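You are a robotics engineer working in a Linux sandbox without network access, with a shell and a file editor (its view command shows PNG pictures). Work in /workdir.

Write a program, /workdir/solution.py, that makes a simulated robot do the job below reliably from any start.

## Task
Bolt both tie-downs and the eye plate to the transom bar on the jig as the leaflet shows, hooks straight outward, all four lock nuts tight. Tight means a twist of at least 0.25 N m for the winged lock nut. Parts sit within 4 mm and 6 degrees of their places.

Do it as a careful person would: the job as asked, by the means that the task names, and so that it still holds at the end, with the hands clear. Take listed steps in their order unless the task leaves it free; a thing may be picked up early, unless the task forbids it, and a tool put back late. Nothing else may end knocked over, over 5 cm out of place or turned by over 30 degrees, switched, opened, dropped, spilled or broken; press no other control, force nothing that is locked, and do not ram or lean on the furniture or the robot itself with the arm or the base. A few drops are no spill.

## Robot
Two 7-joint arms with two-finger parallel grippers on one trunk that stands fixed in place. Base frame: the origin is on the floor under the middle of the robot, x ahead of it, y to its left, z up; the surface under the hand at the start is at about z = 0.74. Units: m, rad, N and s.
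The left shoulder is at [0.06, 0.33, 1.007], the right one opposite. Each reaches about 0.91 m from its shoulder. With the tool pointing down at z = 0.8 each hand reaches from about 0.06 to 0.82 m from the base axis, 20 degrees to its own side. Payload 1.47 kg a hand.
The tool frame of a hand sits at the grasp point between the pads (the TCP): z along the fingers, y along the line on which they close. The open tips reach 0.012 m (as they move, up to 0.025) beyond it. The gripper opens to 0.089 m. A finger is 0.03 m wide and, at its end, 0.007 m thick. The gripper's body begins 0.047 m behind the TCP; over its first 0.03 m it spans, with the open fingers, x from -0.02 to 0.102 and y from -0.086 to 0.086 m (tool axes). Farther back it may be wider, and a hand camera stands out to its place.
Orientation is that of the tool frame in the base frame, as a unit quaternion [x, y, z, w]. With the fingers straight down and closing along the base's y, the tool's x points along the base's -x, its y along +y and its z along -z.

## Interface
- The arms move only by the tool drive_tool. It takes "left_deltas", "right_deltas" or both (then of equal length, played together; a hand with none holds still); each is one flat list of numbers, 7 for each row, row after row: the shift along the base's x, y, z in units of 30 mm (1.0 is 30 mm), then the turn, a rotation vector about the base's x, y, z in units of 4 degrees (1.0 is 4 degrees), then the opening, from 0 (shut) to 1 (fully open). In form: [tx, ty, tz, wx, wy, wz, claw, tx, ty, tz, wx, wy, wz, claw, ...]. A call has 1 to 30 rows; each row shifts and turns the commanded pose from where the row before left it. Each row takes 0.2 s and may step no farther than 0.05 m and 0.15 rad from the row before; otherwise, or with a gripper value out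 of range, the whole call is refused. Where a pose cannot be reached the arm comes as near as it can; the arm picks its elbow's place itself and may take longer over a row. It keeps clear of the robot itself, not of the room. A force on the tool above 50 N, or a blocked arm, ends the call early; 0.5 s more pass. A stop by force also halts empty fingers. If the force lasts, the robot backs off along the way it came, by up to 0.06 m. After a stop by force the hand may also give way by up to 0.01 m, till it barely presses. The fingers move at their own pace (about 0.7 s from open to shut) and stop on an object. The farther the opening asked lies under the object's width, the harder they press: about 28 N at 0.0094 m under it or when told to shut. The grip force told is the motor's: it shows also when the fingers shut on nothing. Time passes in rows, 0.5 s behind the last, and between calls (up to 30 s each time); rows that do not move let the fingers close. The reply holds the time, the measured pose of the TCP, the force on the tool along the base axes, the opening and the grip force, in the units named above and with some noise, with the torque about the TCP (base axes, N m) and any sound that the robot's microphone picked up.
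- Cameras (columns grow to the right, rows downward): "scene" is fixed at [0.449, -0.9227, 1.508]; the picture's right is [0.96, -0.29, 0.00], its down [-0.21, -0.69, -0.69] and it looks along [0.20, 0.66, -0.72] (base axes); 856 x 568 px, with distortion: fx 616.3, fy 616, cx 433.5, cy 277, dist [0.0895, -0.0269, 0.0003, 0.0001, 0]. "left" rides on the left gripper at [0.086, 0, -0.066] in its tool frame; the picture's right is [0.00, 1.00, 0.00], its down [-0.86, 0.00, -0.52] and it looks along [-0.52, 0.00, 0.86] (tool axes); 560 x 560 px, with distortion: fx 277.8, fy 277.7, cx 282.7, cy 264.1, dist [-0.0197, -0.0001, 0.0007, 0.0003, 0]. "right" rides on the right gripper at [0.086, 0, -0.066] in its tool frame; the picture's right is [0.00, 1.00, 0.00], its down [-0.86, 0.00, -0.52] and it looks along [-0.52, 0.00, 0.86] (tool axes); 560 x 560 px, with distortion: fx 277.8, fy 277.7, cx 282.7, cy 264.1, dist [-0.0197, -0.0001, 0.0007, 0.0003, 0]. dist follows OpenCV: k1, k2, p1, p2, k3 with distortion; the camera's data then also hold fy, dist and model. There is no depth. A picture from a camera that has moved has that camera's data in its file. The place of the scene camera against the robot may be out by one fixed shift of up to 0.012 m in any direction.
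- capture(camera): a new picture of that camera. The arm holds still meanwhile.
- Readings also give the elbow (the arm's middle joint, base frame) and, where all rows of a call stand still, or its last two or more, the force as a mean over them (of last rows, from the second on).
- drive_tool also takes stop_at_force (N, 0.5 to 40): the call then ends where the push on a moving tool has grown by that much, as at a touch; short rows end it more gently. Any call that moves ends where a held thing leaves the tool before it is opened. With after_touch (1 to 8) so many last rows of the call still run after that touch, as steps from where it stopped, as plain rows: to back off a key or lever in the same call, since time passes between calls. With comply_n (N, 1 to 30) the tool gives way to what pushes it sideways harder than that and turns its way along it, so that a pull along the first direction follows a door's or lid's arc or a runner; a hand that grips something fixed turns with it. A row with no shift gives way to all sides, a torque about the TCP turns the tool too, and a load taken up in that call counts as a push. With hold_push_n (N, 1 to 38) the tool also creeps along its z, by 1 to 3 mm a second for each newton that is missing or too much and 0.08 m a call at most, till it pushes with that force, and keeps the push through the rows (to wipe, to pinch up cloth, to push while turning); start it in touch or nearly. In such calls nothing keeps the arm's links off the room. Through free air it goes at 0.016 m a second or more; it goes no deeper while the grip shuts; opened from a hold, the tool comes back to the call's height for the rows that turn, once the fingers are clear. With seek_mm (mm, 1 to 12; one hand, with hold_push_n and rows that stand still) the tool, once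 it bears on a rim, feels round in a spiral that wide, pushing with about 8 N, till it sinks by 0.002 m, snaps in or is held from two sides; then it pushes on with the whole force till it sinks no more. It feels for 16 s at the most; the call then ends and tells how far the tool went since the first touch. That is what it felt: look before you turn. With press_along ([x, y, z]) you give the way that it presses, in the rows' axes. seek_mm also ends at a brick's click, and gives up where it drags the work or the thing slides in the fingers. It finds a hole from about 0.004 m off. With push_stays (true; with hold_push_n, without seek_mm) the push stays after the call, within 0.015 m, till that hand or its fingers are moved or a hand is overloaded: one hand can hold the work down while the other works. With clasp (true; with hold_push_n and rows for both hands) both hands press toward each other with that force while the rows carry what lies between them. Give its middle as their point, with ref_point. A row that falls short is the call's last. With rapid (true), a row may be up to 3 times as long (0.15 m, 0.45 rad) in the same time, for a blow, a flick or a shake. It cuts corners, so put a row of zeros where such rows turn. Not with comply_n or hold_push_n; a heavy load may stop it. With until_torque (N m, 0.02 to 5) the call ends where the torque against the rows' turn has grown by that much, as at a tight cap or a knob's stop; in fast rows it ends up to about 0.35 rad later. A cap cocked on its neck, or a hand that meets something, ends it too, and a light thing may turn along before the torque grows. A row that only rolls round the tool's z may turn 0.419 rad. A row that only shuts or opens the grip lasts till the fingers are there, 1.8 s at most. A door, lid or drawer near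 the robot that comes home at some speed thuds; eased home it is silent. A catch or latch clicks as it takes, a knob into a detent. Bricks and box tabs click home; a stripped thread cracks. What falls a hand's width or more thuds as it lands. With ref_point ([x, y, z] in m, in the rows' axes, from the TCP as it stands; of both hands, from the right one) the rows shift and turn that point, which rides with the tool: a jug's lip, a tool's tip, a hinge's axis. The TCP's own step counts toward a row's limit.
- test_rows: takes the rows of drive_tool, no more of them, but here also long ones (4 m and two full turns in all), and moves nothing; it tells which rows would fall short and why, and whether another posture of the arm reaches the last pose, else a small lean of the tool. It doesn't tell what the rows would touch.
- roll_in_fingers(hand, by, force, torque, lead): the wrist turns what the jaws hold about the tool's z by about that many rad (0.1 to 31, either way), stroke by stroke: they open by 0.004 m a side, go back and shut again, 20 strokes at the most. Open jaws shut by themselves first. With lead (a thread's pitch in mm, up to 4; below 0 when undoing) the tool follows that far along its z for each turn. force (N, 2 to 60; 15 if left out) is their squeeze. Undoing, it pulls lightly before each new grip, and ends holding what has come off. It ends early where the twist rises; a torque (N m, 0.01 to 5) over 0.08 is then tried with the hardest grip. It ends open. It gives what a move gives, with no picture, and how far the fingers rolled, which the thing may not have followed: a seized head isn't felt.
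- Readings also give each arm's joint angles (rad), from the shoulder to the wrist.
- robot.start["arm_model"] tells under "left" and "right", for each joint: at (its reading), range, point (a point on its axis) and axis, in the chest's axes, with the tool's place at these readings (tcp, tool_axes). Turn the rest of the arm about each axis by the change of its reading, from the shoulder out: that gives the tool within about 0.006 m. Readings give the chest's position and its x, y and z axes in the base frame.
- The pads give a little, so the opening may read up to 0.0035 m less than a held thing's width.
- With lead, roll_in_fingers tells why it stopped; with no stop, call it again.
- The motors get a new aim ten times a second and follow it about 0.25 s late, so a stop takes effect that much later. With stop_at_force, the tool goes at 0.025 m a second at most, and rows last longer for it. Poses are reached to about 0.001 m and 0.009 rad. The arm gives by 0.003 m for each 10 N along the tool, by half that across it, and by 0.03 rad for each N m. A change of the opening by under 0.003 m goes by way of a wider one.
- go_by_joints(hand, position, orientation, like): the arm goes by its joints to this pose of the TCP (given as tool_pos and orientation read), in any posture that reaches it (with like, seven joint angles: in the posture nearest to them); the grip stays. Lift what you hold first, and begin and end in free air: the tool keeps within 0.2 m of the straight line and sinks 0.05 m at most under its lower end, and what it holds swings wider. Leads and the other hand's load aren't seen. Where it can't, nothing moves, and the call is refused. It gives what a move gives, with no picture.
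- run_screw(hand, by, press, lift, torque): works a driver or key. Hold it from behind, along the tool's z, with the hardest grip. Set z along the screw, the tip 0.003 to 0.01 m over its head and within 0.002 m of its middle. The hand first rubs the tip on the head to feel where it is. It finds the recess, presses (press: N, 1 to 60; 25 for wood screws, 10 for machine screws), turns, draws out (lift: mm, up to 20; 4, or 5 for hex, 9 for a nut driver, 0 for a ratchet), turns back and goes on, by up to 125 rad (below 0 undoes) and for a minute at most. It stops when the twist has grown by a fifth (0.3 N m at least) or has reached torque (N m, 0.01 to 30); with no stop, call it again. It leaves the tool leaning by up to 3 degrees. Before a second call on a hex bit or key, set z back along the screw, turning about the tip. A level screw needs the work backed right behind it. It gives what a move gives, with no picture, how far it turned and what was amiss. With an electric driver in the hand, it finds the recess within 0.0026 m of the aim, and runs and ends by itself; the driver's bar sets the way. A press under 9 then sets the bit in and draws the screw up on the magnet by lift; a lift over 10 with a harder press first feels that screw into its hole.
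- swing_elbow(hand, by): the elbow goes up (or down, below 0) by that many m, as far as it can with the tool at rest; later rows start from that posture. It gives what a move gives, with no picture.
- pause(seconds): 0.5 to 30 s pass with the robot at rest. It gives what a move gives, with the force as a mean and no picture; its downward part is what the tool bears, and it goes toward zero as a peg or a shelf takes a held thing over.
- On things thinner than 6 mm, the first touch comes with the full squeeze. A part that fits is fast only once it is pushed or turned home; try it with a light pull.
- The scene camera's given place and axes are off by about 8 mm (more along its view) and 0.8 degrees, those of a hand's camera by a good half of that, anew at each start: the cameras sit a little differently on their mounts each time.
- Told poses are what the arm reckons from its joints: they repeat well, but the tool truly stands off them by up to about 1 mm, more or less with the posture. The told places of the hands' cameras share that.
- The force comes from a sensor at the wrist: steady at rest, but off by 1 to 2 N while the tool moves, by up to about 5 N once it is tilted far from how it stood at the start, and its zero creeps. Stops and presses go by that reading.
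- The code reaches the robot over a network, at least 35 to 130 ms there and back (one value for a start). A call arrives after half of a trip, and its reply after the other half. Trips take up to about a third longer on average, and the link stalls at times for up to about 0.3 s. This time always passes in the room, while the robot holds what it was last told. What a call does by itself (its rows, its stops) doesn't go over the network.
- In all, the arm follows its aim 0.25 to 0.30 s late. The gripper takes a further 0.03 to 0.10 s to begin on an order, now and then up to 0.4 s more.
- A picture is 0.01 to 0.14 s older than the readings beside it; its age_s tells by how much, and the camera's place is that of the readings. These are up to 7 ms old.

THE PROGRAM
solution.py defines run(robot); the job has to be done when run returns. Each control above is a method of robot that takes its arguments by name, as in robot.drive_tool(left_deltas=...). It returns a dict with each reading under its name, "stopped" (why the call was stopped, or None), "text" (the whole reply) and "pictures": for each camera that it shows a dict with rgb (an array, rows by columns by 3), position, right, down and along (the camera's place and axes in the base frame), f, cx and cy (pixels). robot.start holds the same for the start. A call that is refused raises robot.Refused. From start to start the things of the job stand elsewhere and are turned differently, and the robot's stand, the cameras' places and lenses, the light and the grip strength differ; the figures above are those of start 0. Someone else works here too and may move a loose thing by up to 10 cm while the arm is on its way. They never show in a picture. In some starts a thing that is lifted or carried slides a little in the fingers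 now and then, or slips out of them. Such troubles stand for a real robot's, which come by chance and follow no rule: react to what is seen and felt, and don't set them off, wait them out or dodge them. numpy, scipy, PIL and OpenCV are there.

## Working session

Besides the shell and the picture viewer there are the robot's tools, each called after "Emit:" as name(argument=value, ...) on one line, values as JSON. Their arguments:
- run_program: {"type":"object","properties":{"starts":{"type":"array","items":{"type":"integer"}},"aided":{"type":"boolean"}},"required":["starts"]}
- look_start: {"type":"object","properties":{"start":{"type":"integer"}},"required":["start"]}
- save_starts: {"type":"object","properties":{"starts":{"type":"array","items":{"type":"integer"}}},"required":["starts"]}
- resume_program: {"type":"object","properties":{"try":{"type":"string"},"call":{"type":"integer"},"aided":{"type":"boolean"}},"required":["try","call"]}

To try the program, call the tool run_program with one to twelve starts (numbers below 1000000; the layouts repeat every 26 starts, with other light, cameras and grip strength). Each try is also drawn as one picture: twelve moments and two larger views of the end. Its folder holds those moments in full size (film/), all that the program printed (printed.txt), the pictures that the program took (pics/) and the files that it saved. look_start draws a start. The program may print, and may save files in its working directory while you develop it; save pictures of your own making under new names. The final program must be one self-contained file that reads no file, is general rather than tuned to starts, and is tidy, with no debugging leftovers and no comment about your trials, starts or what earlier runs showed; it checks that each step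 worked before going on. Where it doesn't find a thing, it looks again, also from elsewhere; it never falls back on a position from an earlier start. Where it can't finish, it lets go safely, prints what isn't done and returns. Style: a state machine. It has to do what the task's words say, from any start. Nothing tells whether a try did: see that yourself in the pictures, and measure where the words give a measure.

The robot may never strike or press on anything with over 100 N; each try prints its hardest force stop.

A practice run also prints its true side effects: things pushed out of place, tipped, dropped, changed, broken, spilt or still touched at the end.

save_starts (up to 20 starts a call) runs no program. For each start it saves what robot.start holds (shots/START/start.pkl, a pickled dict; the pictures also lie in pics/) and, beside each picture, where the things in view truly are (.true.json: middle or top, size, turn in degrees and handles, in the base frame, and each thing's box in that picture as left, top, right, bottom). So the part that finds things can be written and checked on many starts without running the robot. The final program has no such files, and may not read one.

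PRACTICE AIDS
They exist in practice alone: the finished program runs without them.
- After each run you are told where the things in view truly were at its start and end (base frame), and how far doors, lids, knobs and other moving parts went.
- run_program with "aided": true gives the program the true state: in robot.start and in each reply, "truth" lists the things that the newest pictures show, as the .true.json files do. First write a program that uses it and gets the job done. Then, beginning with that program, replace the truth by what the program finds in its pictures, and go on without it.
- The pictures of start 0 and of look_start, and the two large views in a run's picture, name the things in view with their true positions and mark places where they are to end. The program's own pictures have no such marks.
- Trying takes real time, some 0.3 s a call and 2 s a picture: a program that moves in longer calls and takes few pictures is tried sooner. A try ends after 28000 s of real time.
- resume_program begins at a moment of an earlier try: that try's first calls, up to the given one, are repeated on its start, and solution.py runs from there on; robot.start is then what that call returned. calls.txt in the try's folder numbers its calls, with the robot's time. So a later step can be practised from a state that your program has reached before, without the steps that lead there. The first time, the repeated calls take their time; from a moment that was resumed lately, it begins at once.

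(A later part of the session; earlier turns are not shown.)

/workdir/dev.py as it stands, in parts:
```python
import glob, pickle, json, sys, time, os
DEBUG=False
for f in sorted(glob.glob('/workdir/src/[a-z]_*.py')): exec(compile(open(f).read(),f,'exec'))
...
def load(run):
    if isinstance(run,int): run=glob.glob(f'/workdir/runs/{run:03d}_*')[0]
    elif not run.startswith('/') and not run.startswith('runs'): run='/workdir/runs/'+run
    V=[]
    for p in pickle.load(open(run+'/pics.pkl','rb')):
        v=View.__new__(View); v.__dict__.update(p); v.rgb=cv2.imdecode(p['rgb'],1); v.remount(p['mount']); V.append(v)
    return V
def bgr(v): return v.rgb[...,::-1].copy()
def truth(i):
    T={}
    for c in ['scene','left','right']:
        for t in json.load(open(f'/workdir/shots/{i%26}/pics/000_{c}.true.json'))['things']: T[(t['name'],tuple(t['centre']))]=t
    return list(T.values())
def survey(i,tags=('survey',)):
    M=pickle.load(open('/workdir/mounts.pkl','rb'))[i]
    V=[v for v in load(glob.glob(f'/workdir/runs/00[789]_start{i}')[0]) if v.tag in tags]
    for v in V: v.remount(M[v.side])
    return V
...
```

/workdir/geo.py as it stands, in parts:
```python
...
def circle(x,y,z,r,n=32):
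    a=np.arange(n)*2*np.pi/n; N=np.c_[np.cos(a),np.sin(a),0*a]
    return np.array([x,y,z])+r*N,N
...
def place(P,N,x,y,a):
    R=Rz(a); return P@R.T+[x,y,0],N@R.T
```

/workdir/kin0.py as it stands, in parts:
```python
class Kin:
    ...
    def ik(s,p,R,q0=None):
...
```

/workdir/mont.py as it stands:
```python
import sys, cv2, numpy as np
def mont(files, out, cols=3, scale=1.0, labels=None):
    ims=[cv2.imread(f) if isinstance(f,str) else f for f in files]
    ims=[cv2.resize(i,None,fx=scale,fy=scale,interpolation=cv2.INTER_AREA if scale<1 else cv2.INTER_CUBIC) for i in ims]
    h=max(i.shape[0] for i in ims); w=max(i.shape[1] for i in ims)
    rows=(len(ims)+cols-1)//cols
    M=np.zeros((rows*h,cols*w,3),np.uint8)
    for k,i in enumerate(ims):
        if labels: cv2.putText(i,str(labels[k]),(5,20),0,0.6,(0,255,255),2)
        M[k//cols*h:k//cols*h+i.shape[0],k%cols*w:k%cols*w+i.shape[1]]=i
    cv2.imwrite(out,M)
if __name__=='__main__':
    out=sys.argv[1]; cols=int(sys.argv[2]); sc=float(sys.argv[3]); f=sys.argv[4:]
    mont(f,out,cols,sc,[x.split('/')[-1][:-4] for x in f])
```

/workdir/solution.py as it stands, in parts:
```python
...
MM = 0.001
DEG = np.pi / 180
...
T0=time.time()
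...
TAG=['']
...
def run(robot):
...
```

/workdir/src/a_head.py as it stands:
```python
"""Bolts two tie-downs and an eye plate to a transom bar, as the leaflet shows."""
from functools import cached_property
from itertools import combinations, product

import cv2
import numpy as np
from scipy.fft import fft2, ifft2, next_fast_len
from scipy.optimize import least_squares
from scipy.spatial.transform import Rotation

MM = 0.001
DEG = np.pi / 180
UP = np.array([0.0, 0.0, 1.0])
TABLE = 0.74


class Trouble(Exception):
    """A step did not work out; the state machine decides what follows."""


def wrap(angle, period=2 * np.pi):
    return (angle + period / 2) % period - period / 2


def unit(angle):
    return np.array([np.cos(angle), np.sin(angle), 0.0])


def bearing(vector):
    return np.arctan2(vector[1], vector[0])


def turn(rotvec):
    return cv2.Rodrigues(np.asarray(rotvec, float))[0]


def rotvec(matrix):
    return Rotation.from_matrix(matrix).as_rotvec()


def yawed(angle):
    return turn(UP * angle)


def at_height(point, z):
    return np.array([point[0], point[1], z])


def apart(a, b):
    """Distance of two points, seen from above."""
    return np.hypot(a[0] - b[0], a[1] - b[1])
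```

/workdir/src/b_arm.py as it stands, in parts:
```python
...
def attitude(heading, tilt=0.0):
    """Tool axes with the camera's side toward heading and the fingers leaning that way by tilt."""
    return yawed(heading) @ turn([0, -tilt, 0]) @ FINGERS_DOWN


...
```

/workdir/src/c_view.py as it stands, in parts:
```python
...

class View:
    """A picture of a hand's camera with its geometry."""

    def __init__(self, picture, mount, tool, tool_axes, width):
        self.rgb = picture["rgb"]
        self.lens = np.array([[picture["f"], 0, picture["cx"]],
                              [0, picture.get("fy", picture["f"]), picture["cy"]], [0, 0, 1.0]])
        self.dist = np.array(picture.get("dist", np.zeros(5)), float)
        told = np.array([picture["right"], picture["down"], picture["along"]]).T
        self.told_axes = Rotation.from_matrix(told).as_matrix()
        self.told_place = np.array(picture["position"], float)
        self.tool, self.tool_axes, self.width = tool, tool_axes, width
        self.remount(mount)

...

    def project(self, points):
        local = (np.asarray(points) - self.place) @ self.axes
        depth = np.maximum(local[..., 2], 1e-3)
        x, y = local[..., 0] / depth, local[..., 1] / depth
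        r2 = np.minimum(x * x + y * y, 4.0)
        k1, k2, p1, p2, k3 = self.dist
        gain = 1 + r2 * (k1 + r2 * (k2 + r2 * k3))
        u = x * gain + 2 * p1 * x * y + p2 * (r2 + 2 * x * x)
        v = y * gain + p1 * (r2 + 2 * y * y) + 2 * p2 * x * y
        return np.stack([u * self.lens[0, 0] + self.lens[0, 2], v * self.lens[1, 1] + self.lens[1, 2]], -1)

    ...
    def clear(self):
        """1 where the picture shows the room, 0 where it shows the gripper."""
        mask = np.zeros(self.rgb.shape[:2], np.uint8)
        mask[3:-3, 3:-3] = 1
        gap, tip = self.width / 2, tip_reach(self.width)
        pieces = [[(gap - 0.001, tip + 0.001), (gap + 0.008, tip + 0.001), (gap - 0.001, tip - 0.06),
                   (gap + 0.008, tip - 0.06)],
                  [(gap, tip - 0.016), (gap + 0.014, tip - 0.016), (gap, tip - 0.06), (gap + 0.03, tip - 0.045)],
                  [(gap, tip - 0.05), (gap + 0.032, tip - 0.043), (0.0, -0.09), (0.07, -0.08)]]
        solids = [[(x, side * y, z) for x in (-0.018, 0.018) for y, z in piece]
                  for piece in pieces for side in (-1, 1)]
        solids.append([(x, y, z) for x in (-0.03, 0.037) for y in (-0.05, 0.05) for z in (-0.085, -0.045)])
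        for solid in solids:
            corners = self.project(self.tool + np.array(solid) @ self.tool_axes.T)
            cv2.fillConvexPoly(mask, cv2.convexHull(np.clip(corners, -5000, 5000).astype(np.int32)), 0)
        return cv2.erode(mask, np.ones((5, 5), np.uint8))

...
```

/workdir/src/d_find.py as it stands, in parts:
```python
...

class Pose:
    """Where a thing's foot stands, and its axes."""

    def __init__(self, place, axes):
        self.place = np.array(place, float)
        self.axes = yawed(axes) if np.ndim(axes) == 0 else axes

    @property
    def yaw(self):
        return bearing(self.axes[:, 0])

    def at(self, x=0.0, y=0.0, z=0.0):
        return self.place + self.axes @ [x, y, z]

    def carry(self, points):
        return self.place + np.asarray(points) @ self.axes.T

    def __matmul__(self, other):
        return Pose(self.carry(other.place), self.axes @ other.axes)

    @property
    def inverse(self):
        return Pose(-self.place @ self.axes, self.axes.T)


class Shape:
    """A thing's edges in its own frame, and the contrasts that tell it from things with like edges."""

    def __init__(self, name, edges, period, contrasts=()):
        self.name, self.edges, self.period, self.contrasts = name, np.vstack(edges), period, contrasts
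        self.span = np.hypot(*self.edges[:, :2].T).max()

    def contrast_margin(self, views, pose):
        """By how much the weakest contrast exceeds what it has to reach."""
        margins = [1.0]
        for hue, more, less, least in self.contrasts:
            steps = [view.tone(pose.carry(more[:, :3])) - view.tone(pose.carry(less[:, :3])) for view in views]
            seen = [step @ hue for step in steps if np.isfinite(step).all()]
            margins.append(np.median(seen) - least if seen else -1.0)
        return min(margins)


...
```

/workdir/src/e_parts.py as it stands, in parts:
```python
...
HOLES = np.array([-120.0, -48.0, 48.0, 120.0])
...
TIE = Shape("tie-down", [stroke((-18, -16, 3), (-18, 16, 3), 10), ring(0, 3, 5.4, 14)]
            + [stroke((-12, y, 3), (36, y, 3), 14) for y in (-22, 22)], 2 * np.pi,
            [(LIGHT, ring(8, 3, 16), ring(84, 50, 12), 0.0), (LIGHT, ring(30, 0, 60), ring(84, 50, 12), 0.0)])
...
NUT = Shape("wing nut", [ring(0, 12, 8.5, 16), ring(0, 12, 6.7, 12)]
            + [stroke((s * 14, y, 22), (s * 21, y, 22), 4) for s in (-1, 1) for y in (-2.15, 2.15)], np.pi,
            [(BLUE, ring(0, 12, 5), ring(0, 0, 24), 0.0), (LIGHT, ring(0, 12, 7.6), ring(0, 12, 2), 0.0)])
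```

```bash
cd /workdir
cat > t2.py <<'E'
from dev import *
from scipy.optimize import linear_sum_assignment as lsa
from itertools import permutations
R=pickle.load(open('cands.pkl','rb'))
SH={'L':np.array([.06,.33]),'R':np.array([.06,-.33])}
L=[]
for i,r in enumerate(R):
    T=truth(i); j=r['JIG'][0]; S=[np.array([j[0],j[1]+h*MM]) for h in HOLES]
    s=f'{i:2d} jig {j[0]:.3f} {j[1]:6.3f} '
    for n in ['short hex bolt','wide backing washer','small gold washer']:
        P=[t['centre'] for t in T if t['name']==n]
        C=np.array([[min(max(apart(p,h),apart(q,h)) for h in SH.values()) for q in S] for p in P])
        s+=f'{min(max(C[k,p[k]] for k in range(4)) for p in permutations(range(4))):.2f} '
    for t in T:
        if t['name'] in('transom bar','gold eye plate','retractable tie-down'):
            a=min(SH,key=lambda a:apart(t['centre'],SH[a])); d=np.array(t['centre'][:2])-SH[a]
            rel=wrap(t['yaw']*DEG-bearing(d),np.pi if 'tie' not in t['name'] else 2*np.pi)/DEG
            s+=f"| {t['name'].split()[1][:3]} {a} {t['centre'][0]:.2f} {t['centre'][1]:5.2f} d{np.hypot(*d):.2f} {rel:4.0f} "
    s+='| nuts '+' '.join(f"{min(apart(c,h) for h in SH.values()):.2f}" for c in r['NUT'][:4])
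    print(s)
E
python3 t2.py; cat kin0.py
```

```text
 0 jig 0.685 -0.115 0.70 0.74 0.70 | bar R 0.81 -0.10 d0.78   73 | eye R 0.83 -0.46 d0.78   72 | tie L 0.70  0.31 d0.64   73 | tie R 0.81 -0.61 d0.80    3 | nuts 0.63 0.57 0.48 0.59
 1 jig 0.685 -0.016 0.69 0.78 0.69 | bar L 0.80  0.04 d0.80  -73 | eye R 0.68 -0.25 d0.62   30 | tie L 0.81  0.44 d0.76  167 | tie R 0.74 -0.41 d0.69    7 | nuts 0.63 0.54 0.84 0.74
 2 jig 0.684 -0.064 0.70 0.76 0.70 | bar L 0.84  0.00 d0.85  -59 | eye R 0.87 -0.43 d0.82   78 | tie L 0.72  0.39 d0.66   80 | tie R 0.75 -0.52 d0.72  -69 | nuts 0.60 0.47 0.54 0.54
 3 jig 0.734 -0.115 0.75 0.79 0.75 | bar R 0.86 -0.19 d0.82   80 | eye R 0.76 -0.38 d0.70  -51 | tie L 0.79  0.30 d0.73  100 | tie R 0.76 -0.52 d0.73 -165 | nuts 0.60 0.59 0.69 0.61
 4 jig 0.685  0.036 0.70 0.75 0.70 | bar L 0.79  0.11 d0.77  -77 | eye R 0.58 -0.37 d0.52   29 | tie L 0.76  0.48 d0.72 -151 | tie R 0.88 -0.37 d0.82   15 | nuts 0.66 0.58 0.47 0.69
 5 jig 0.685 -0.165 0.69 0.77 0.69 | bar R 0.81 -0.16 d0.77   76 | eye R 0.77 -0.48 d0.72   16 | tie L 0.76  0.25 d0.71  -51 | tie R 0.77 -0.56 d0.74   22 | nuts 0.57 0.53 0.59 0.73
 6 jig 0.685 -0.065 0.70 0.77 0.70 | bar L 0.82  0.09 d0.79  -81 | eye R 0.62 -0.08 d0.62   70 | tie L 0.68  0.31 d0.62   82 | tie R 0.74 -0.47 d0.69   -5 | nuts 0.52 0.65 0.51 0.63
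 7 jig 0.685 -0.065 0.70 0.77 0.70 | bar R 0.80 -0.06 d0.79   61 | eye R 0.74 -0.38 d0.69   -2 | tie L 0.71  0.36 d0.65   98 | tie R 0.81 -0.48 d0.76   20 | nuts 0.56 0.57 0.56 0.57
 8 jig 0.685 -0.115 0.70 0.77 0.70 | bar R 0.81 -0.06 d0.80   69 | eye R 0.73 -0.62 d0.73   15 | tie L 0.65  0.25 d0.59  -79 | tie R 0.79 -0.49 d0.74   19 | nuts 0.54 0.52 0.62 0.67
 9 jig 0.684 -0.065 0.70 0.81 0.70 | bar R 0.82 -0.06 d0.81   75 | eye R 0.56 -0.34 d0.50  -65 | tie L 0.80  0.34 d0.74 -114 | tie R 0.79 -0.39 d0.73   -4 | nuts 0.71 0.69 0.63 0.63
10 jig 0.686 -0.114 0.71 0.74 0.71 | bar R 0.79 -0.19 d0.74   77 | eye R 0.86 -0.19 d0.82   84 | tie L 0.83  0.23 d0.77   -3 | tie R 0.71 -0.57 d0.69 -115 | nuts 0.52 0.55 0.54 0.46
11 jig 0.685 -0.064 0.70 0.77 0.73 | bar R 0.84 -0.03 d0.83   71 | eye R 0.80 -0.39 d0.74    5 | tie L 0.67  0.39 d0.61 -110 | tie R 0.79 -0.53 d0.75   36 | nuts 0.67 0.54 0.64 0.71
12 jig 0.684  0.034 0.70 0.75 0.70 | bar L 0.85  0.08 d0.83  -73 | eye R 0.63 -0.40 d0.57  -21 | tie L 0.86  0.45 d0.81    2 | tie R 0.82 -0.28 d0.77   -6 | nuts 0.56 0.52 0.53 0.59
13 jig 0.735 -0.065 0.74 0.81 0.75 | bar R 0.84 -0.04 d0.83   82 | eye R 0.59 -0.46 d0.54   78 | tie L 0.77  0.39 d0.72 -101 | tie R 0.81 -0.46 d0.76  -24 | nuts 0.59 0.51 0.52 0.63
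14 jig 0.685 -0.016 0.69 0.78 0.69 | bar R 0.83 -0.09 d0.80   65 | eye R 0.60 -0.33 d0.54   14 | tie L 0.75  0.34 d0.69 -107 | tie R 0.73 -0.42 d0.68    9 | nuts 0.49 0.54 0.56 0.68
15 jig 0.735 -0.114 0.75 0.78 0.75 | bar R 0.85 -0.14 d0.81   77 | eye R 0.76 -0.38 d0.70   80 | tie L 0.78  0.28 d0.72  -32 | tie R 0.75 -0.51 d0.71   16 | nuts 0.54 0.61 0.67 0.86
16 jig 0.686  0.034 0.70 0.75 0.70 | bar L 0.79  0.02 d0.79  -53 | eye R 0.79 -0.29 d0.73  -13 | tie L 0.74  0.42 d0.68   62 | tie R 0.67 -0.44 d0.62  -79 | nuts 0.56 0.49 0.50 0.85
17 jig 0.685 -0.115 0.70 0.76 0.70 | bar R 0.84 -0.06 d0.83   73 | eye R 0.76 -0.39 d0.70  -81 | tie L 0.72  0.28 d0.66 -101 | tie R 0.72 -0.59 d0.71  -57 | nuts 0.58 0.58 0.56 0.55
18 jig 0.684 -0.064 0.70 0.81 0.73 | bar R 0.81 -0.07 d0.80   71 | eye R 0.74 -0.19 d0.69   78 | tie L 0.89  0.37 d0.83  106 | tie R 0.84 -0.50 d0.80   -8 | nuts 0.55 0.49 0.71 0.67
19 jig 0.684 -0.065 0.70 0.75 0.70 | bar R 0.81 -0.06 d0.79   63 | eye R 0.59 -0.33 d0.53   -4 | tie L 0.79  0.39 d0.73 -107 | tie R 0.82 -0.41 d0.77   15 | nuts 0.56 0.50 0.61 0.64
20 jig 0.685  0.035 0.70 0.75 0.70 | bar L 0.80  0.11 d0.77  -53 | eye R 0.56 -0.27 d0.50   56 | tie L 0.82  0.51 d0.78  145 | tie R 0.84 -0.34 d0.78  129 | nuts 0.52 0.51 0.64 0.64
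21 jig 0.735 -0.015 0.74 0.78 0.74 | bar R 0.83 -0.03 d0.83   59 | eye R 0.82 -0.33 d0.76   -2 | tie L 0.71  0.40 d0.66 -114 | tie R 0.77 -0.48 d0.73  -59 | nuts 0.56 0.58 0.65 0.53
22 jig 0.685 -0.065 0.70 0.77 0.70 | bar R 0.79 -0.17 d0.75   74 | eye R 0.88 -0.28 d0.82   82 | tie L 0.71  0.30 d0.65   75 | tie R 0.74 -0.49 d0.70   15 | nuts 0.53 0.66 0.59 0.48
23 jig 0.685 -0.116 0.71 0.77 0.71 | bar R 0.84 -0.09 d0.82   68 | eye R 0.92 -0.45 d0.87   17 | tie L 0.79  0.31 d0.73  105 | tie R 0.84 -0.62 d0.83    4 | nuts 0.58 0.69 0.65 0.71
24 jig 0.735 -0.166 0.73 0.76 0.73 | bar R 0.91 -0.18 d0.86   77 | eye R 0.71 -0.46 d0.66   34 | tie L 0.76  0.23 d0.71   73 | tie R 0.78 -0.63 d0.78   58 | nuts 0.55 0.61 0.61 0.60
25 jig 0.684 -0.065 0.70 0.77 0.73 | bar R 0.84 -0.09 d0.82   66 | eye R 0.70 -0.34 d0.65  -49 | tie L 0.69  0.24 d0.64  -94 | tie R 0.71 -0.48 d0.66   32 | nuts 0.52 0.80 0.52 0.48
class Kin:
    def __init__(s,start,h):
        m=start['arm_model'][h]; s.h=h
        s.at=np.array(m['at']); s.lim=np.array(m['range']); s.pt=np.array(m['point'])+start['chest position']
        s.ax=np.array(m['axis']); s.ax/=np.linalg.norm(s.ax,axis=1)[:,None]
        s.tcp=np.array(m['tcp'])+start['chest position']; s.R0=Rot.from_matrix(np.array(m['tool_axes']).T).as_matrix()
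        s.sh=s.pt[0]
    def fk(s,q,jac=False):
        R=np.eye(3); t=np.zeros(3); P=[];A=[]
        for i in range(7):
            P.append(R@s.pt[i]+t); A.append(R@s.ax[i])
            Ri=cv2.Rodrigues(s.ax[i]*(q[i]-s.at[i]))[0]
            t=t+R@(s.pt[i]-Ri@s.pt[i]); R=R@Ri
        p=R@s.tcp+t
        if not jac: return p,R@s.R0
        P=np.array(P);A=np.array(A)
        return p,R@s.R0,np.vstack([np.cross(A,p-P).T,A.T]),P
    def ik(s,p,R,q0=None):
        if q0 is None:
            sg=1 if s.h=='right' else -1
            az=np.arctan2(*(np.array(p)-s.sh)[[1,0]])
            q0=np.array([sg*az,-0.6,0,1.4,0,1.2,0])
            _,R1=s.fk(q0); x=R1.T@R[:,0]; q0[6]=sg*np.arctan2(x[1],x[0])
        q=np.array(q0,float)
        for it in range(100):
            pp,RR,J,_=s.fk(q,True)
            e=np.r_[p-pp,0.3*cv2.Rodrigues(R@RR.T)[0].ravel()]; J=J*np.array([1,1,1,.3,.3,.3])[:,None]
            if np.linalg.norm(e)<1e-5: break
            W=np.array([1,1,.1,1,1,1,1])
            dq=W*(J.T@np.linalg.solve((J*W)@J.T+1e-4*np.eye(6),e))
            q=np.clip(q+dq*min(1,0.3/np.abs(dq).max()),s.lim[:,0]+.02,s.lim[:,1]-.02)
        return q,np.linalg.norm(e)
```

```bash
cd /workdir; cat > t2.py <<'E'
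from dev import *
Rot=Rotation
exec(open('kin0.py').read())
st=pickle.load(open('shots/0/start.pkl','rb'))
K=Kin(st,'right'); print(K.lim.T); print(list(st.keys()))
for tilt in (0,15,25,30,40):
    for z in (.78,.88):
        o=[]
        for d in (.46,.5,.55,.6,.65,.7,.75,.8):
            q,e=K.ik(np.array([.06+d,-.33,z]),attitude(0,tilt*DEG))
            o.append(f'{q[5]/DEG:4.0f}/{q[3]/DEG:3.0f}' if e<1e-3 else '   --   ')
        print(tilt,z,*o)
for hd in (0,90,-90,150,-150):
    print(hd,K.ik(np.array([.66,-.33,.8]),attitude(hd*DEG))[0])
E
python3 t2.py; head -30 runs/008_start0/calls.txt
```

```text
[[-3.0543 -2.0246 -3.0543 -0.0524 -3.0543 -1.6581 -3.0543]
 [ 3.0543  2.0595  3.0543  3.1591  3.0543  3.1067  3.0543]]
['stopped', 'text', 'time_s', 'left_tool_pos', 'left_orientation', 'left_ft_force', 'left_wrist_torque', 'left_grip_width', 'left_grip_force', 'left_joint angles', 'left_elbow', 'right_tool_pos', 'right_orientation', 'right_ft_force', 'right_wrist_torque', 'right_grip_width', 'right_grip_force', 'right_joint angles', 'right_elbow', 'chest position', 'chest axes', 'pictures', 'arm_model']
0 0.78   33/131   36/122   41/109   47/ 95   54/ 79   65/ 55    --       --   
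0 0.88   49/127   51/118   54/105   59/ 91   66/ 74   77/ 46    --       --   
15 0.78    9/144   12/135   16/124   21/112   27/ 99   34/ 83   44/ 61    --   
15 0.88   27/141   28/133   31/122   34/110   39/ 96   45/ 80   55/ 58    --   
25 0.78   -9/151   -6/143   -1/132    4/121   10/108   16/ 94   24/ 77   36/ 52
25 0.88   11/150   12/142   14/131   18/120   22/108   27/ 93   34/ 76   45/ 51
30 0.78  -19/153  -15/145  -10/135   -5/124    1/112    7/ 99   15/ 83   25/ 61
30 0.88    2/154    3/146    6/135    9/124   13/112   18/ 99   25/ 83   34/ 61
40 0.78  -38/157  -34/149  -28/139  -22/129  -16/117  -10/105   -3/ 90    6/ 72
40 0.88  -16/160  -15/152  -12/142   -8/131   -4/120    1/107    7/ 93   15/ 75
0 [ 0.0001  0.6291  0.      1.6579 -0.0002  0.8546  0.0001]
90 [ 0.      0.629   0.      1.658  -0.0002  0.8546 -1.5707]
-90 [ 0.      0.629   0.      1.658  -0.0002  0.8546  1.5709]
150 [ 0.0494  0.6299 -0.0591  1.6578  0.046   0.8552 -2.6466]
-150 [-0.0493  0.6299  0.0592  1.6579 -0.0464  0.8552  2.6469]
1 3.6 s go_by_joints
2 7.3 s go_by_joints
3 9.5 s drive_tool
4 9.5 s capture
5 11.9 s drive_tool
6 12.0 s capture
7 14.2 s drive_tool
8 14.3 s capture
9 18.7 s drive_tool
10 18.8 s capture
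11 22.2 s drive_tool
12 22.2 s capture
13 25.7 s drive_tool
14 25.7 s capture
15 30.1 s drive_tool
16 30.2 s capture
17 32.7 s drive_tool
18 34.9 s drive_tool
19 35.0 s capture
20 37.4 s drive_tool
21 37.5 s capture
22 39.7 s drive_tool
23 39.7 s capture
24 42.4 s drive_tool
25 42.4 s capture
26 46.8 s drive_tool
27 46.9 s capture
28 50.3 s drive_tool
29 50.4 s capture
30 53.8 s drive_tool
```

```bash
cd /workdir; mkdir -p old; mv exp[1-4].py old/; cp src/*.py old/; python3 - <<'E'
import re
s=open('src/d_find.py').read()
a=s.index('class Pose:'); b=s.index('class Shape:')
s=s[:a]+s[b:]
open('src/d_find.py','w').write(s)
h=open('src/a_head.py').read()
h=h.replace("from functools import","from dataclasses import dataclass\nfrom enum import Enum, auto\nfrom functools import")
h=h.rstrip()+'''


class Pose:
    """A place with axes; a single number for the axes is a turn about the upright."""

    def __init__(self, place, axes=0.0):
        self.place = np.array(place, float)
        self.axes = yawed(axes) if np.ndim(axes) == 0 else axes

    @property
    def yaw(self):
        return bearing(self.axes[:, 0])

    @property
    def inverse(self):
        return Pose(-self.place @ self.axes, self.axes.T)

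    def carry(self, points):
        return self.place + np.asarray(points) @ self.axes.T

    def __matmul__(self, other):
        return Pose(self.carry(other.place), self.axes @ other.axes)

    def __add__(self, offset):
        return Pose(self.place + offset, self.axes)


'''
open('src/a_head.py','w').write(h)
v=open('src/c_view.py').read()
a=v.index('    def __init__(self, picture'); b=v.index('    def project')
v=v[:a]+'''    def __init__(self, picture, mount, camera, width):
        self.rgb = picture["rgb"]
        self.lens = np.array([[picture["f"], 0, picture["cx"]],
                              [0, picture.get("fy", picture["f"]), picture["cy"]], [0, 0, 1.0]])
        self.dist = np.array(picture.get("dist", np.zeros(5)), float)
        self.told = told_pose(picture)
        self.tool, self.width = self.told @ camera.inverse, width
        self.remount(mount)

    def remount(self, mount):
        """Corrects the told pose by the camera's shift and turn on its mount."""
        self.place = self.told.carry(mount[:3])
        self.axes = self.told.axes @ turn(mount[3:])

'''+v[b:]
v=v.replace('''class View:''','''def told_pose(picture):
    axes = np.array([picture["right"], picture["down"], picture["along"]]).T
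    return Pose(picture["position"], Rotation.from_matrix(axes).as_matrix())


class View:''')
v=v.replace("self.tool + np.array(solid) @ self.tool_axes.T","self.tool.carry(solid)")
open('src/c_view.py','w').write(v)
E
cat > src/b_arm.py <<'E'
# ---------------------------------------------------------------- the arms

FINGERS_DOWN = np.diag([1.0, -1.0, -1.0])
FULL_OPENING = 0.0888
CAMERA_PLACE = np.array([0.086, 0.0, -0.066])
CAMERA_AXIS = np.array([-0.518, 0.0, 0.855])
CAMERA_DOWN = 31 * DEG


def attitude(heading, tilt=0.0, roll=0.0):
    """Tool axes with the camera's side toward heading; the fingers lean that way by tilt, and left by roll."""
    return yawed(heading) @ turn([roll, 0, 0]) @ turn([0, -tilt, 0]) @ FINGERS_DOWN


def lean_and_heading(axes):
    """Splits tool axes into a lean (a level rotation vector) and a heading."""
    normal = np.array([axes[1, 2], -axes[0, 2], 0.0])
    lean = normal / np.sinc(np.arccos(np.clip(-axes[2, 2], -1, 1)) / np.pi)
    return lean, bearing((turn(-lean) @ axes)[:, 0])


def tip_reach(opening):
    """How far the finger tips stand beyond the TCP: the fingers swing on links."""
    return np.sqrt(0.055 ** 2 - (opening / 2 - 0.009) ** 2) - 0.030


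class Link:
    """The robot and its newest readings."""

    def __init__(self, robot):
        self.robot = robot
        self.now = robot.start

    def call(self, control, **arguments):
        try:
            reply = getattr(self.robot, control)(**arguments)
        except self.robot.Refused as refusal:
            raise Trouble(f"{control} was refused: {refusal}") from refusal
        if "time_s" in reply:
            self.now = reply
        return reply


class Arm:
    """One arm: its reach, its commanded pose, its moves and its camera."""

    def __init__(self, link, side):
        self.link, self.side = link, side
        self.sign = 1 if side == "left" else -1
        self.shoulder = np.array(link.now["arm_model"][side]["point"][0]) + link.now["chest position"]
        self.camera = self.pose.inverse @ told_pose(link.now["pictures"][side])
        self.home = Pose(self.shoulder + [0.36, 0.14 * self.sign, 0.01], attitude(0.3 * self.sign, 0.2))
        self.mount = np.zeros(6)
        self.opening = FULL_OPENING
        self.aim = self.pose

    def reading(self, name):
        return np.array(self.link.now[f"{self.side}_{name}"], float)

    @property
    def pose(self):
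        return Pose(self.reading("tool_pos"), Rotation.from_quat(self.reading("orientation")).as_matrix())

    @property
    def width(self):
        return float(self.reading("grip_width"))

    @property
    def force(self):
        return self.reading("ft_force")

    def outward(self, point):
        return bearing(point - self.shoulder)

    def spin(self, pose):
        """How far the wrist's last joint stands from its middle at this pose."""
        return wrap(lean_and_heading(pose.axes)[1] - self.outward(pose.place))

    def spare(self, pose):
        """How much farther the arm could stretch at this pose."""
        offset = pose.place - 0.247 * pose.axes[:, 2] - self.shoulder
        along = offset @ pose.axes[:, 2]
        return 0.644 - np.hypot(along, np.sqrt(max(offset @ offset - along ** 2, 0.0)) - 0.076)

    def within_reach(self, pose, spare=0.0):
        """The pose, drawn toward the shoulder as far as the arm's length asks."""
        for _ in range(3):
            pose = pose + unit(self.outward(pose.place)) * min(0.0, self.spare(pose) - spare)
        return pose

    def go_by_joints(self, pose):
        """Goes to the pose in the posture with the elbow above the line to the hand."""
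        like = [-self.sign * self.outward(pose.place), 0.3, 0.0, 1.8, 0.0, 0.8, self.sign * self.spin(pose)]
        self.link.call("go_by_joints", hand=self.side, position=pose.place.tolist(),
                       orientation=Rotation.from_matrix(pose.axes).as_quat().tolist(), like=[float(v) for v in like])
        self.aim = self.pose

    def line(self, start, end, step, swing=0.13):
        """Poses along a straight line; the wrist turns the way that keeps it off its end stop."""
        first, last = (np.append(lean_and_heading(pose.axes)[0], self.outward(pose.place) + self.spin(pose))
                       for pose in (start, end))
        change = last - first
        angle = np.linalg.norm(change[:3]) + abs(change[3])
        count = int(max(1, np.ceil(np.linalg.norm(end.place - start.place) / step), np.ceil(angle / swing)))
        poses = []
        for share in np.arange(1, count + 1) / count:
            blend = first + share * change
            pose = Pose(start.place + share * (end.place - start.place), turn(blend[:3]) @ attitude(blend[3]))
            poses.append(self.within_reach(pose))
        return poses

    def follow(self, poses, **options):
        """Drives through the poses, one row each. Returns why the arm stopped early, or None."""
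        for first in range(0, len(poses), 30):
            rows = []
            for pose in poses[first:first + 30]:
                rows += [*(pose.place - self.aim.place) / 0.03, *rotvec(pose.axes @ self.aim.axes.T) / (4 * DEG),
                         min(1.0, self.opening / FULL_OPENING)]
                self.aim = pose
            options[f"{self.side}_deltas"] = [float(v) for v in rows]
            stopped = self.link.call("drive_tool", **options)["stopped"]
            if stopped:
                self.aim = self.pose
                return stopped
        return None

    def move(self, *stations, step=0.04, rest=0, **options):
        """Goes through the stations in straight lines, then stands still for some rows."""
        poses = [self.aim]
        for station in stations:
            poses += self.line(poses[-1], station, step)
        return self.follow(poses[1:] + poses[-1:] * rest, **options)

    def grip(self, opening):
        self.opening = max(0.0, opening)
        self.follow([self.aim])

    def picture(self):
        reply = self.link.call("capture", camera=self.side)
        return View(reply["pictures"][self.side], self.mount, self.camera, self.width)


E
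cat > src/dbg.py <<'E'


# ======================= dev harness
import pickle, time, io, base64, traceback
np.set_printoptions(precision=2,suppress=True,linewidth=200)
PICS=[]; STATES=[]; TAG=['']; CALLS=[0]; T0=time.time(); LINK=[None]; LOG=[]
def dbg(*a,show=False):
    s=f'[{CALLS[0]} {LINK[0].now["time_s"]:.0f}s] '+' '.join(f'{x:.2f}' if isinstance(x,(float,np.floating)) else str(x) for x in a)
    LOG.append(s)
    if show: print(s)
def pz(p): return f'({p.place[0]*1e3:.1f} {p.place[1]*1e3:.1f} {p.place[2]*1e3:.1f} y{p.yaw/DEG:.1f} t{np.arccos(min(1,abs(p.axes[2,2])))/DEG:.1f})'
def tru(name='',near=None):
    T=[t for t in (LINK[0].truth or []) if name in t['name']]
    if near is not None: T=sorted(T,key=lambda t:np.linalg.norm(np.array(t['centre'])-near))[:1]
    return [(t['centre'],t['yaw'],t['tilt'],t.get('foot_top_z')) for t in T]
_picture=Arm.picture
def _pic(self):
    v=_picture(self); v.side=self.side; v.tag=TAG[0]; v.t=self.link.now['time_s']; v.q=self.reading('joint angles'); v.n=len(PICS)
    PICS.append({k:getattr(v,k) for k in ['lens','dist','width','side','tag','t','q']}|dict(rgb=cv2.imencode('.png',v.rgb)[1],mount=self.mount.copy(),
        told_axes=v.told.axes,told_place=v.told.place,tool=v.tool.place,tool_axes=v.tool.axes,call=CALLS[0],truth=self.link.truth))
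    return v
Arm.picture=_pic
_call=Link.call
Link.truth=None
def _c(self,control,**a):
    CALLS[0]+=1; r=_call(self,control,**a)
    if 'truth' in r: self.truth=r['truth']['things'] if isinstance(r['truth'],dict) else r['truth']
    self.last=r
    if r.get('stopped'): dbg('  stopped:',r['stopped'])
    snd=[l for l in r.get('text','').split('\n') if 'sound' in l.lower() or 'heard' in l.lower()]
    if snd: dbg('  SOUND',snd)
    return r
Link.call=_c
class _P(pickle.Pickler):
    def persistent_id(s,o):
        if isinstance(o,Link): return 'LINK'
        if isinstance(o,Enum): return f'{type(o).__name__}.{o.name}'
        if isinstance(o,type) or type(o).__name__ in('Shape','Kind'):
            for k,v in globals().items():
                if v is o and (not isinstance(o,type) or o.__module__==Arm.__module__): return k
class _U(pickle.Unpickler):
    def persistent_load(s,k): return LINK[0] if k=='LINK' else eval(k,globals())
def dumps(o):
    b=io.BytesIO(); _P(b,protocol=1).dump(o); return b.getvalue()
def checkpoint(job,label):
    STATES.append((CALLS[0],label,dumps(job)))
def dev_run(robot,main):
    LINK[0]=link=Link(robot)
    if RESUME: CALLS[0]=RESUME[0]; job=_U(io.BytesIO(base64.b64decode(RESUME[1]))).load()
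    else: job=Job(link)
    try: main(job)
    except Exception: print(traceback.format_exc()[-900:])
    finally:
        pickle.dump(PICS,open('pics.pkl','wb')); pickle.dump(STATES,open('states.pkl','wb')); open('log.txt','w').write('\n'.join(LOG)+'\n')
        print('real',round(time.time()-T0),'sim',link.now['time_s'],'calls',CALLS[0],'pics',len(PICS))
E
cat > build.py <<'E'
"""build.py [exp.py] [run call]  -> dev solution.py ;  build.py final"""
import sys,glob,pickle,base64,re
a=sys.argv[1:]
src=''.join(open(f).read().rstrip()+'\n\n\n' for f in sorted(glob.glob('/workdir/src/[a-z]_*.py')))
if a==['final']:
    src='\n'.join(l for l in src.split('\n') if not l.endswith('#D')).rstrip()+'\n'
else:
    exp=open(a.pop(0)).read() if a and a[0].endswith('.py') else 'def main(job): job.run()\n'
    res=None
    if a:
        d=glob.glob(f'/workdir/runs/{a[0]}*')[0]; S=[s for s in pickle.load(open(d+'/states.pkl','rb')) if s[0]==int(a[1])]
        s=S[int(a[2]) if len(a)>2 else -1]; print('resume',d,s[:2]); res=(s[0],base64.b64encode(s[2]).decode())
    src+=open('/workdir/src/dbg.py').read()+f'\nRESUME={res!r}\n'+exp+'\ndef run(robot): dev_run(robot,main)\n'
compile(src,'solution.py','exec'); open('/workdir/solution.py','w').write(src)
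E
python3 - <<'E'
s=open('/workdir/dev.py').read()
s=s.replace("v.rgb=cv2.imdecode(p['rgb'],1); v.remount","v.rgb=cv2.imdecode(p['rgb'],1); v.told=Pose(p['told_place'],p['told_axes']); v.tool=Pose(p['tool'],p['tool_axes']); v.remount")
s=s.replace("DEBUG=False","def dbg(*a,**k): pass\nTAG=['']")
s=s.replace("    elif not run.startswith('/') and not run.startswith('runs'): run='/workdir/runs/'+run","    elif not run.startswith('/') and not run.startswith('runs'): run=sorted(glob.glob('/workdir/runs/'+run+'*'))[0]")
s+='''def pz(p): return f'({p.place[0]*1e3:.1f} {p.place[1]*1e3:.1f} {p.place[2]*1e3:.1f} y{p.yaw/DEG:.1f} t{np.arccos(min(1,abs(p.axes[2,2])))/DEG:.1f})'
def crop(v,c,half=60,scale=4,marks=()):
    u=v.project(np.asarray(c,float)); x0,y0=np.round(u).astype(int)-half
    im=cv2.resize(cv2.getRectSubPix(bgr(v),(2*half+1,2*half+1),(float(x0+half),float(y0+half))),None,fx=scale,fy=scale,interpolation=cv2.INTER_CUBIC)
    for P,col in zip(marks,[(0,0,255),(0,255,0),(255,255,0),(255,0,255)]):
        for q in v.project(P): cv2.circle(im,tuple(np.round(((q-[x0,y0])+0.5)*scale-0.5).astype(int)),1,col,-1)
    return im
'''
open('/workdir/dev.py','w').write(s)
E
python3 -c "
import pickle
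s=pickle.load(open('/workdir/shots/0/start.pkl','rb')); print(s['pictures'].keys(), {k:v for k,v in s['pictures']['left'].items() if k!='rgb'})"
```

```text
dict_keys(['scene', 'right', 'left']) {'position': array([0.3965, 0.0853, 1.0735]), 'right': array([ 6.e-04,  1.e+00, -3.e-04]), 'down': array([ 8.553e-01, -3.000e-04,  5.181e-01]), 'along': array([ 5.181e-01, -5.000e-04, -8.553e-01]), 'f': 277.8, 'cx': 282.7, 'cy': 264.1, 'fy': 277.7, 'dist': array([-0.0197, -0.0001,  0.0007,  0.0003,  0.    ]), 'model': 'radial', 'age_s': 0.046}
```

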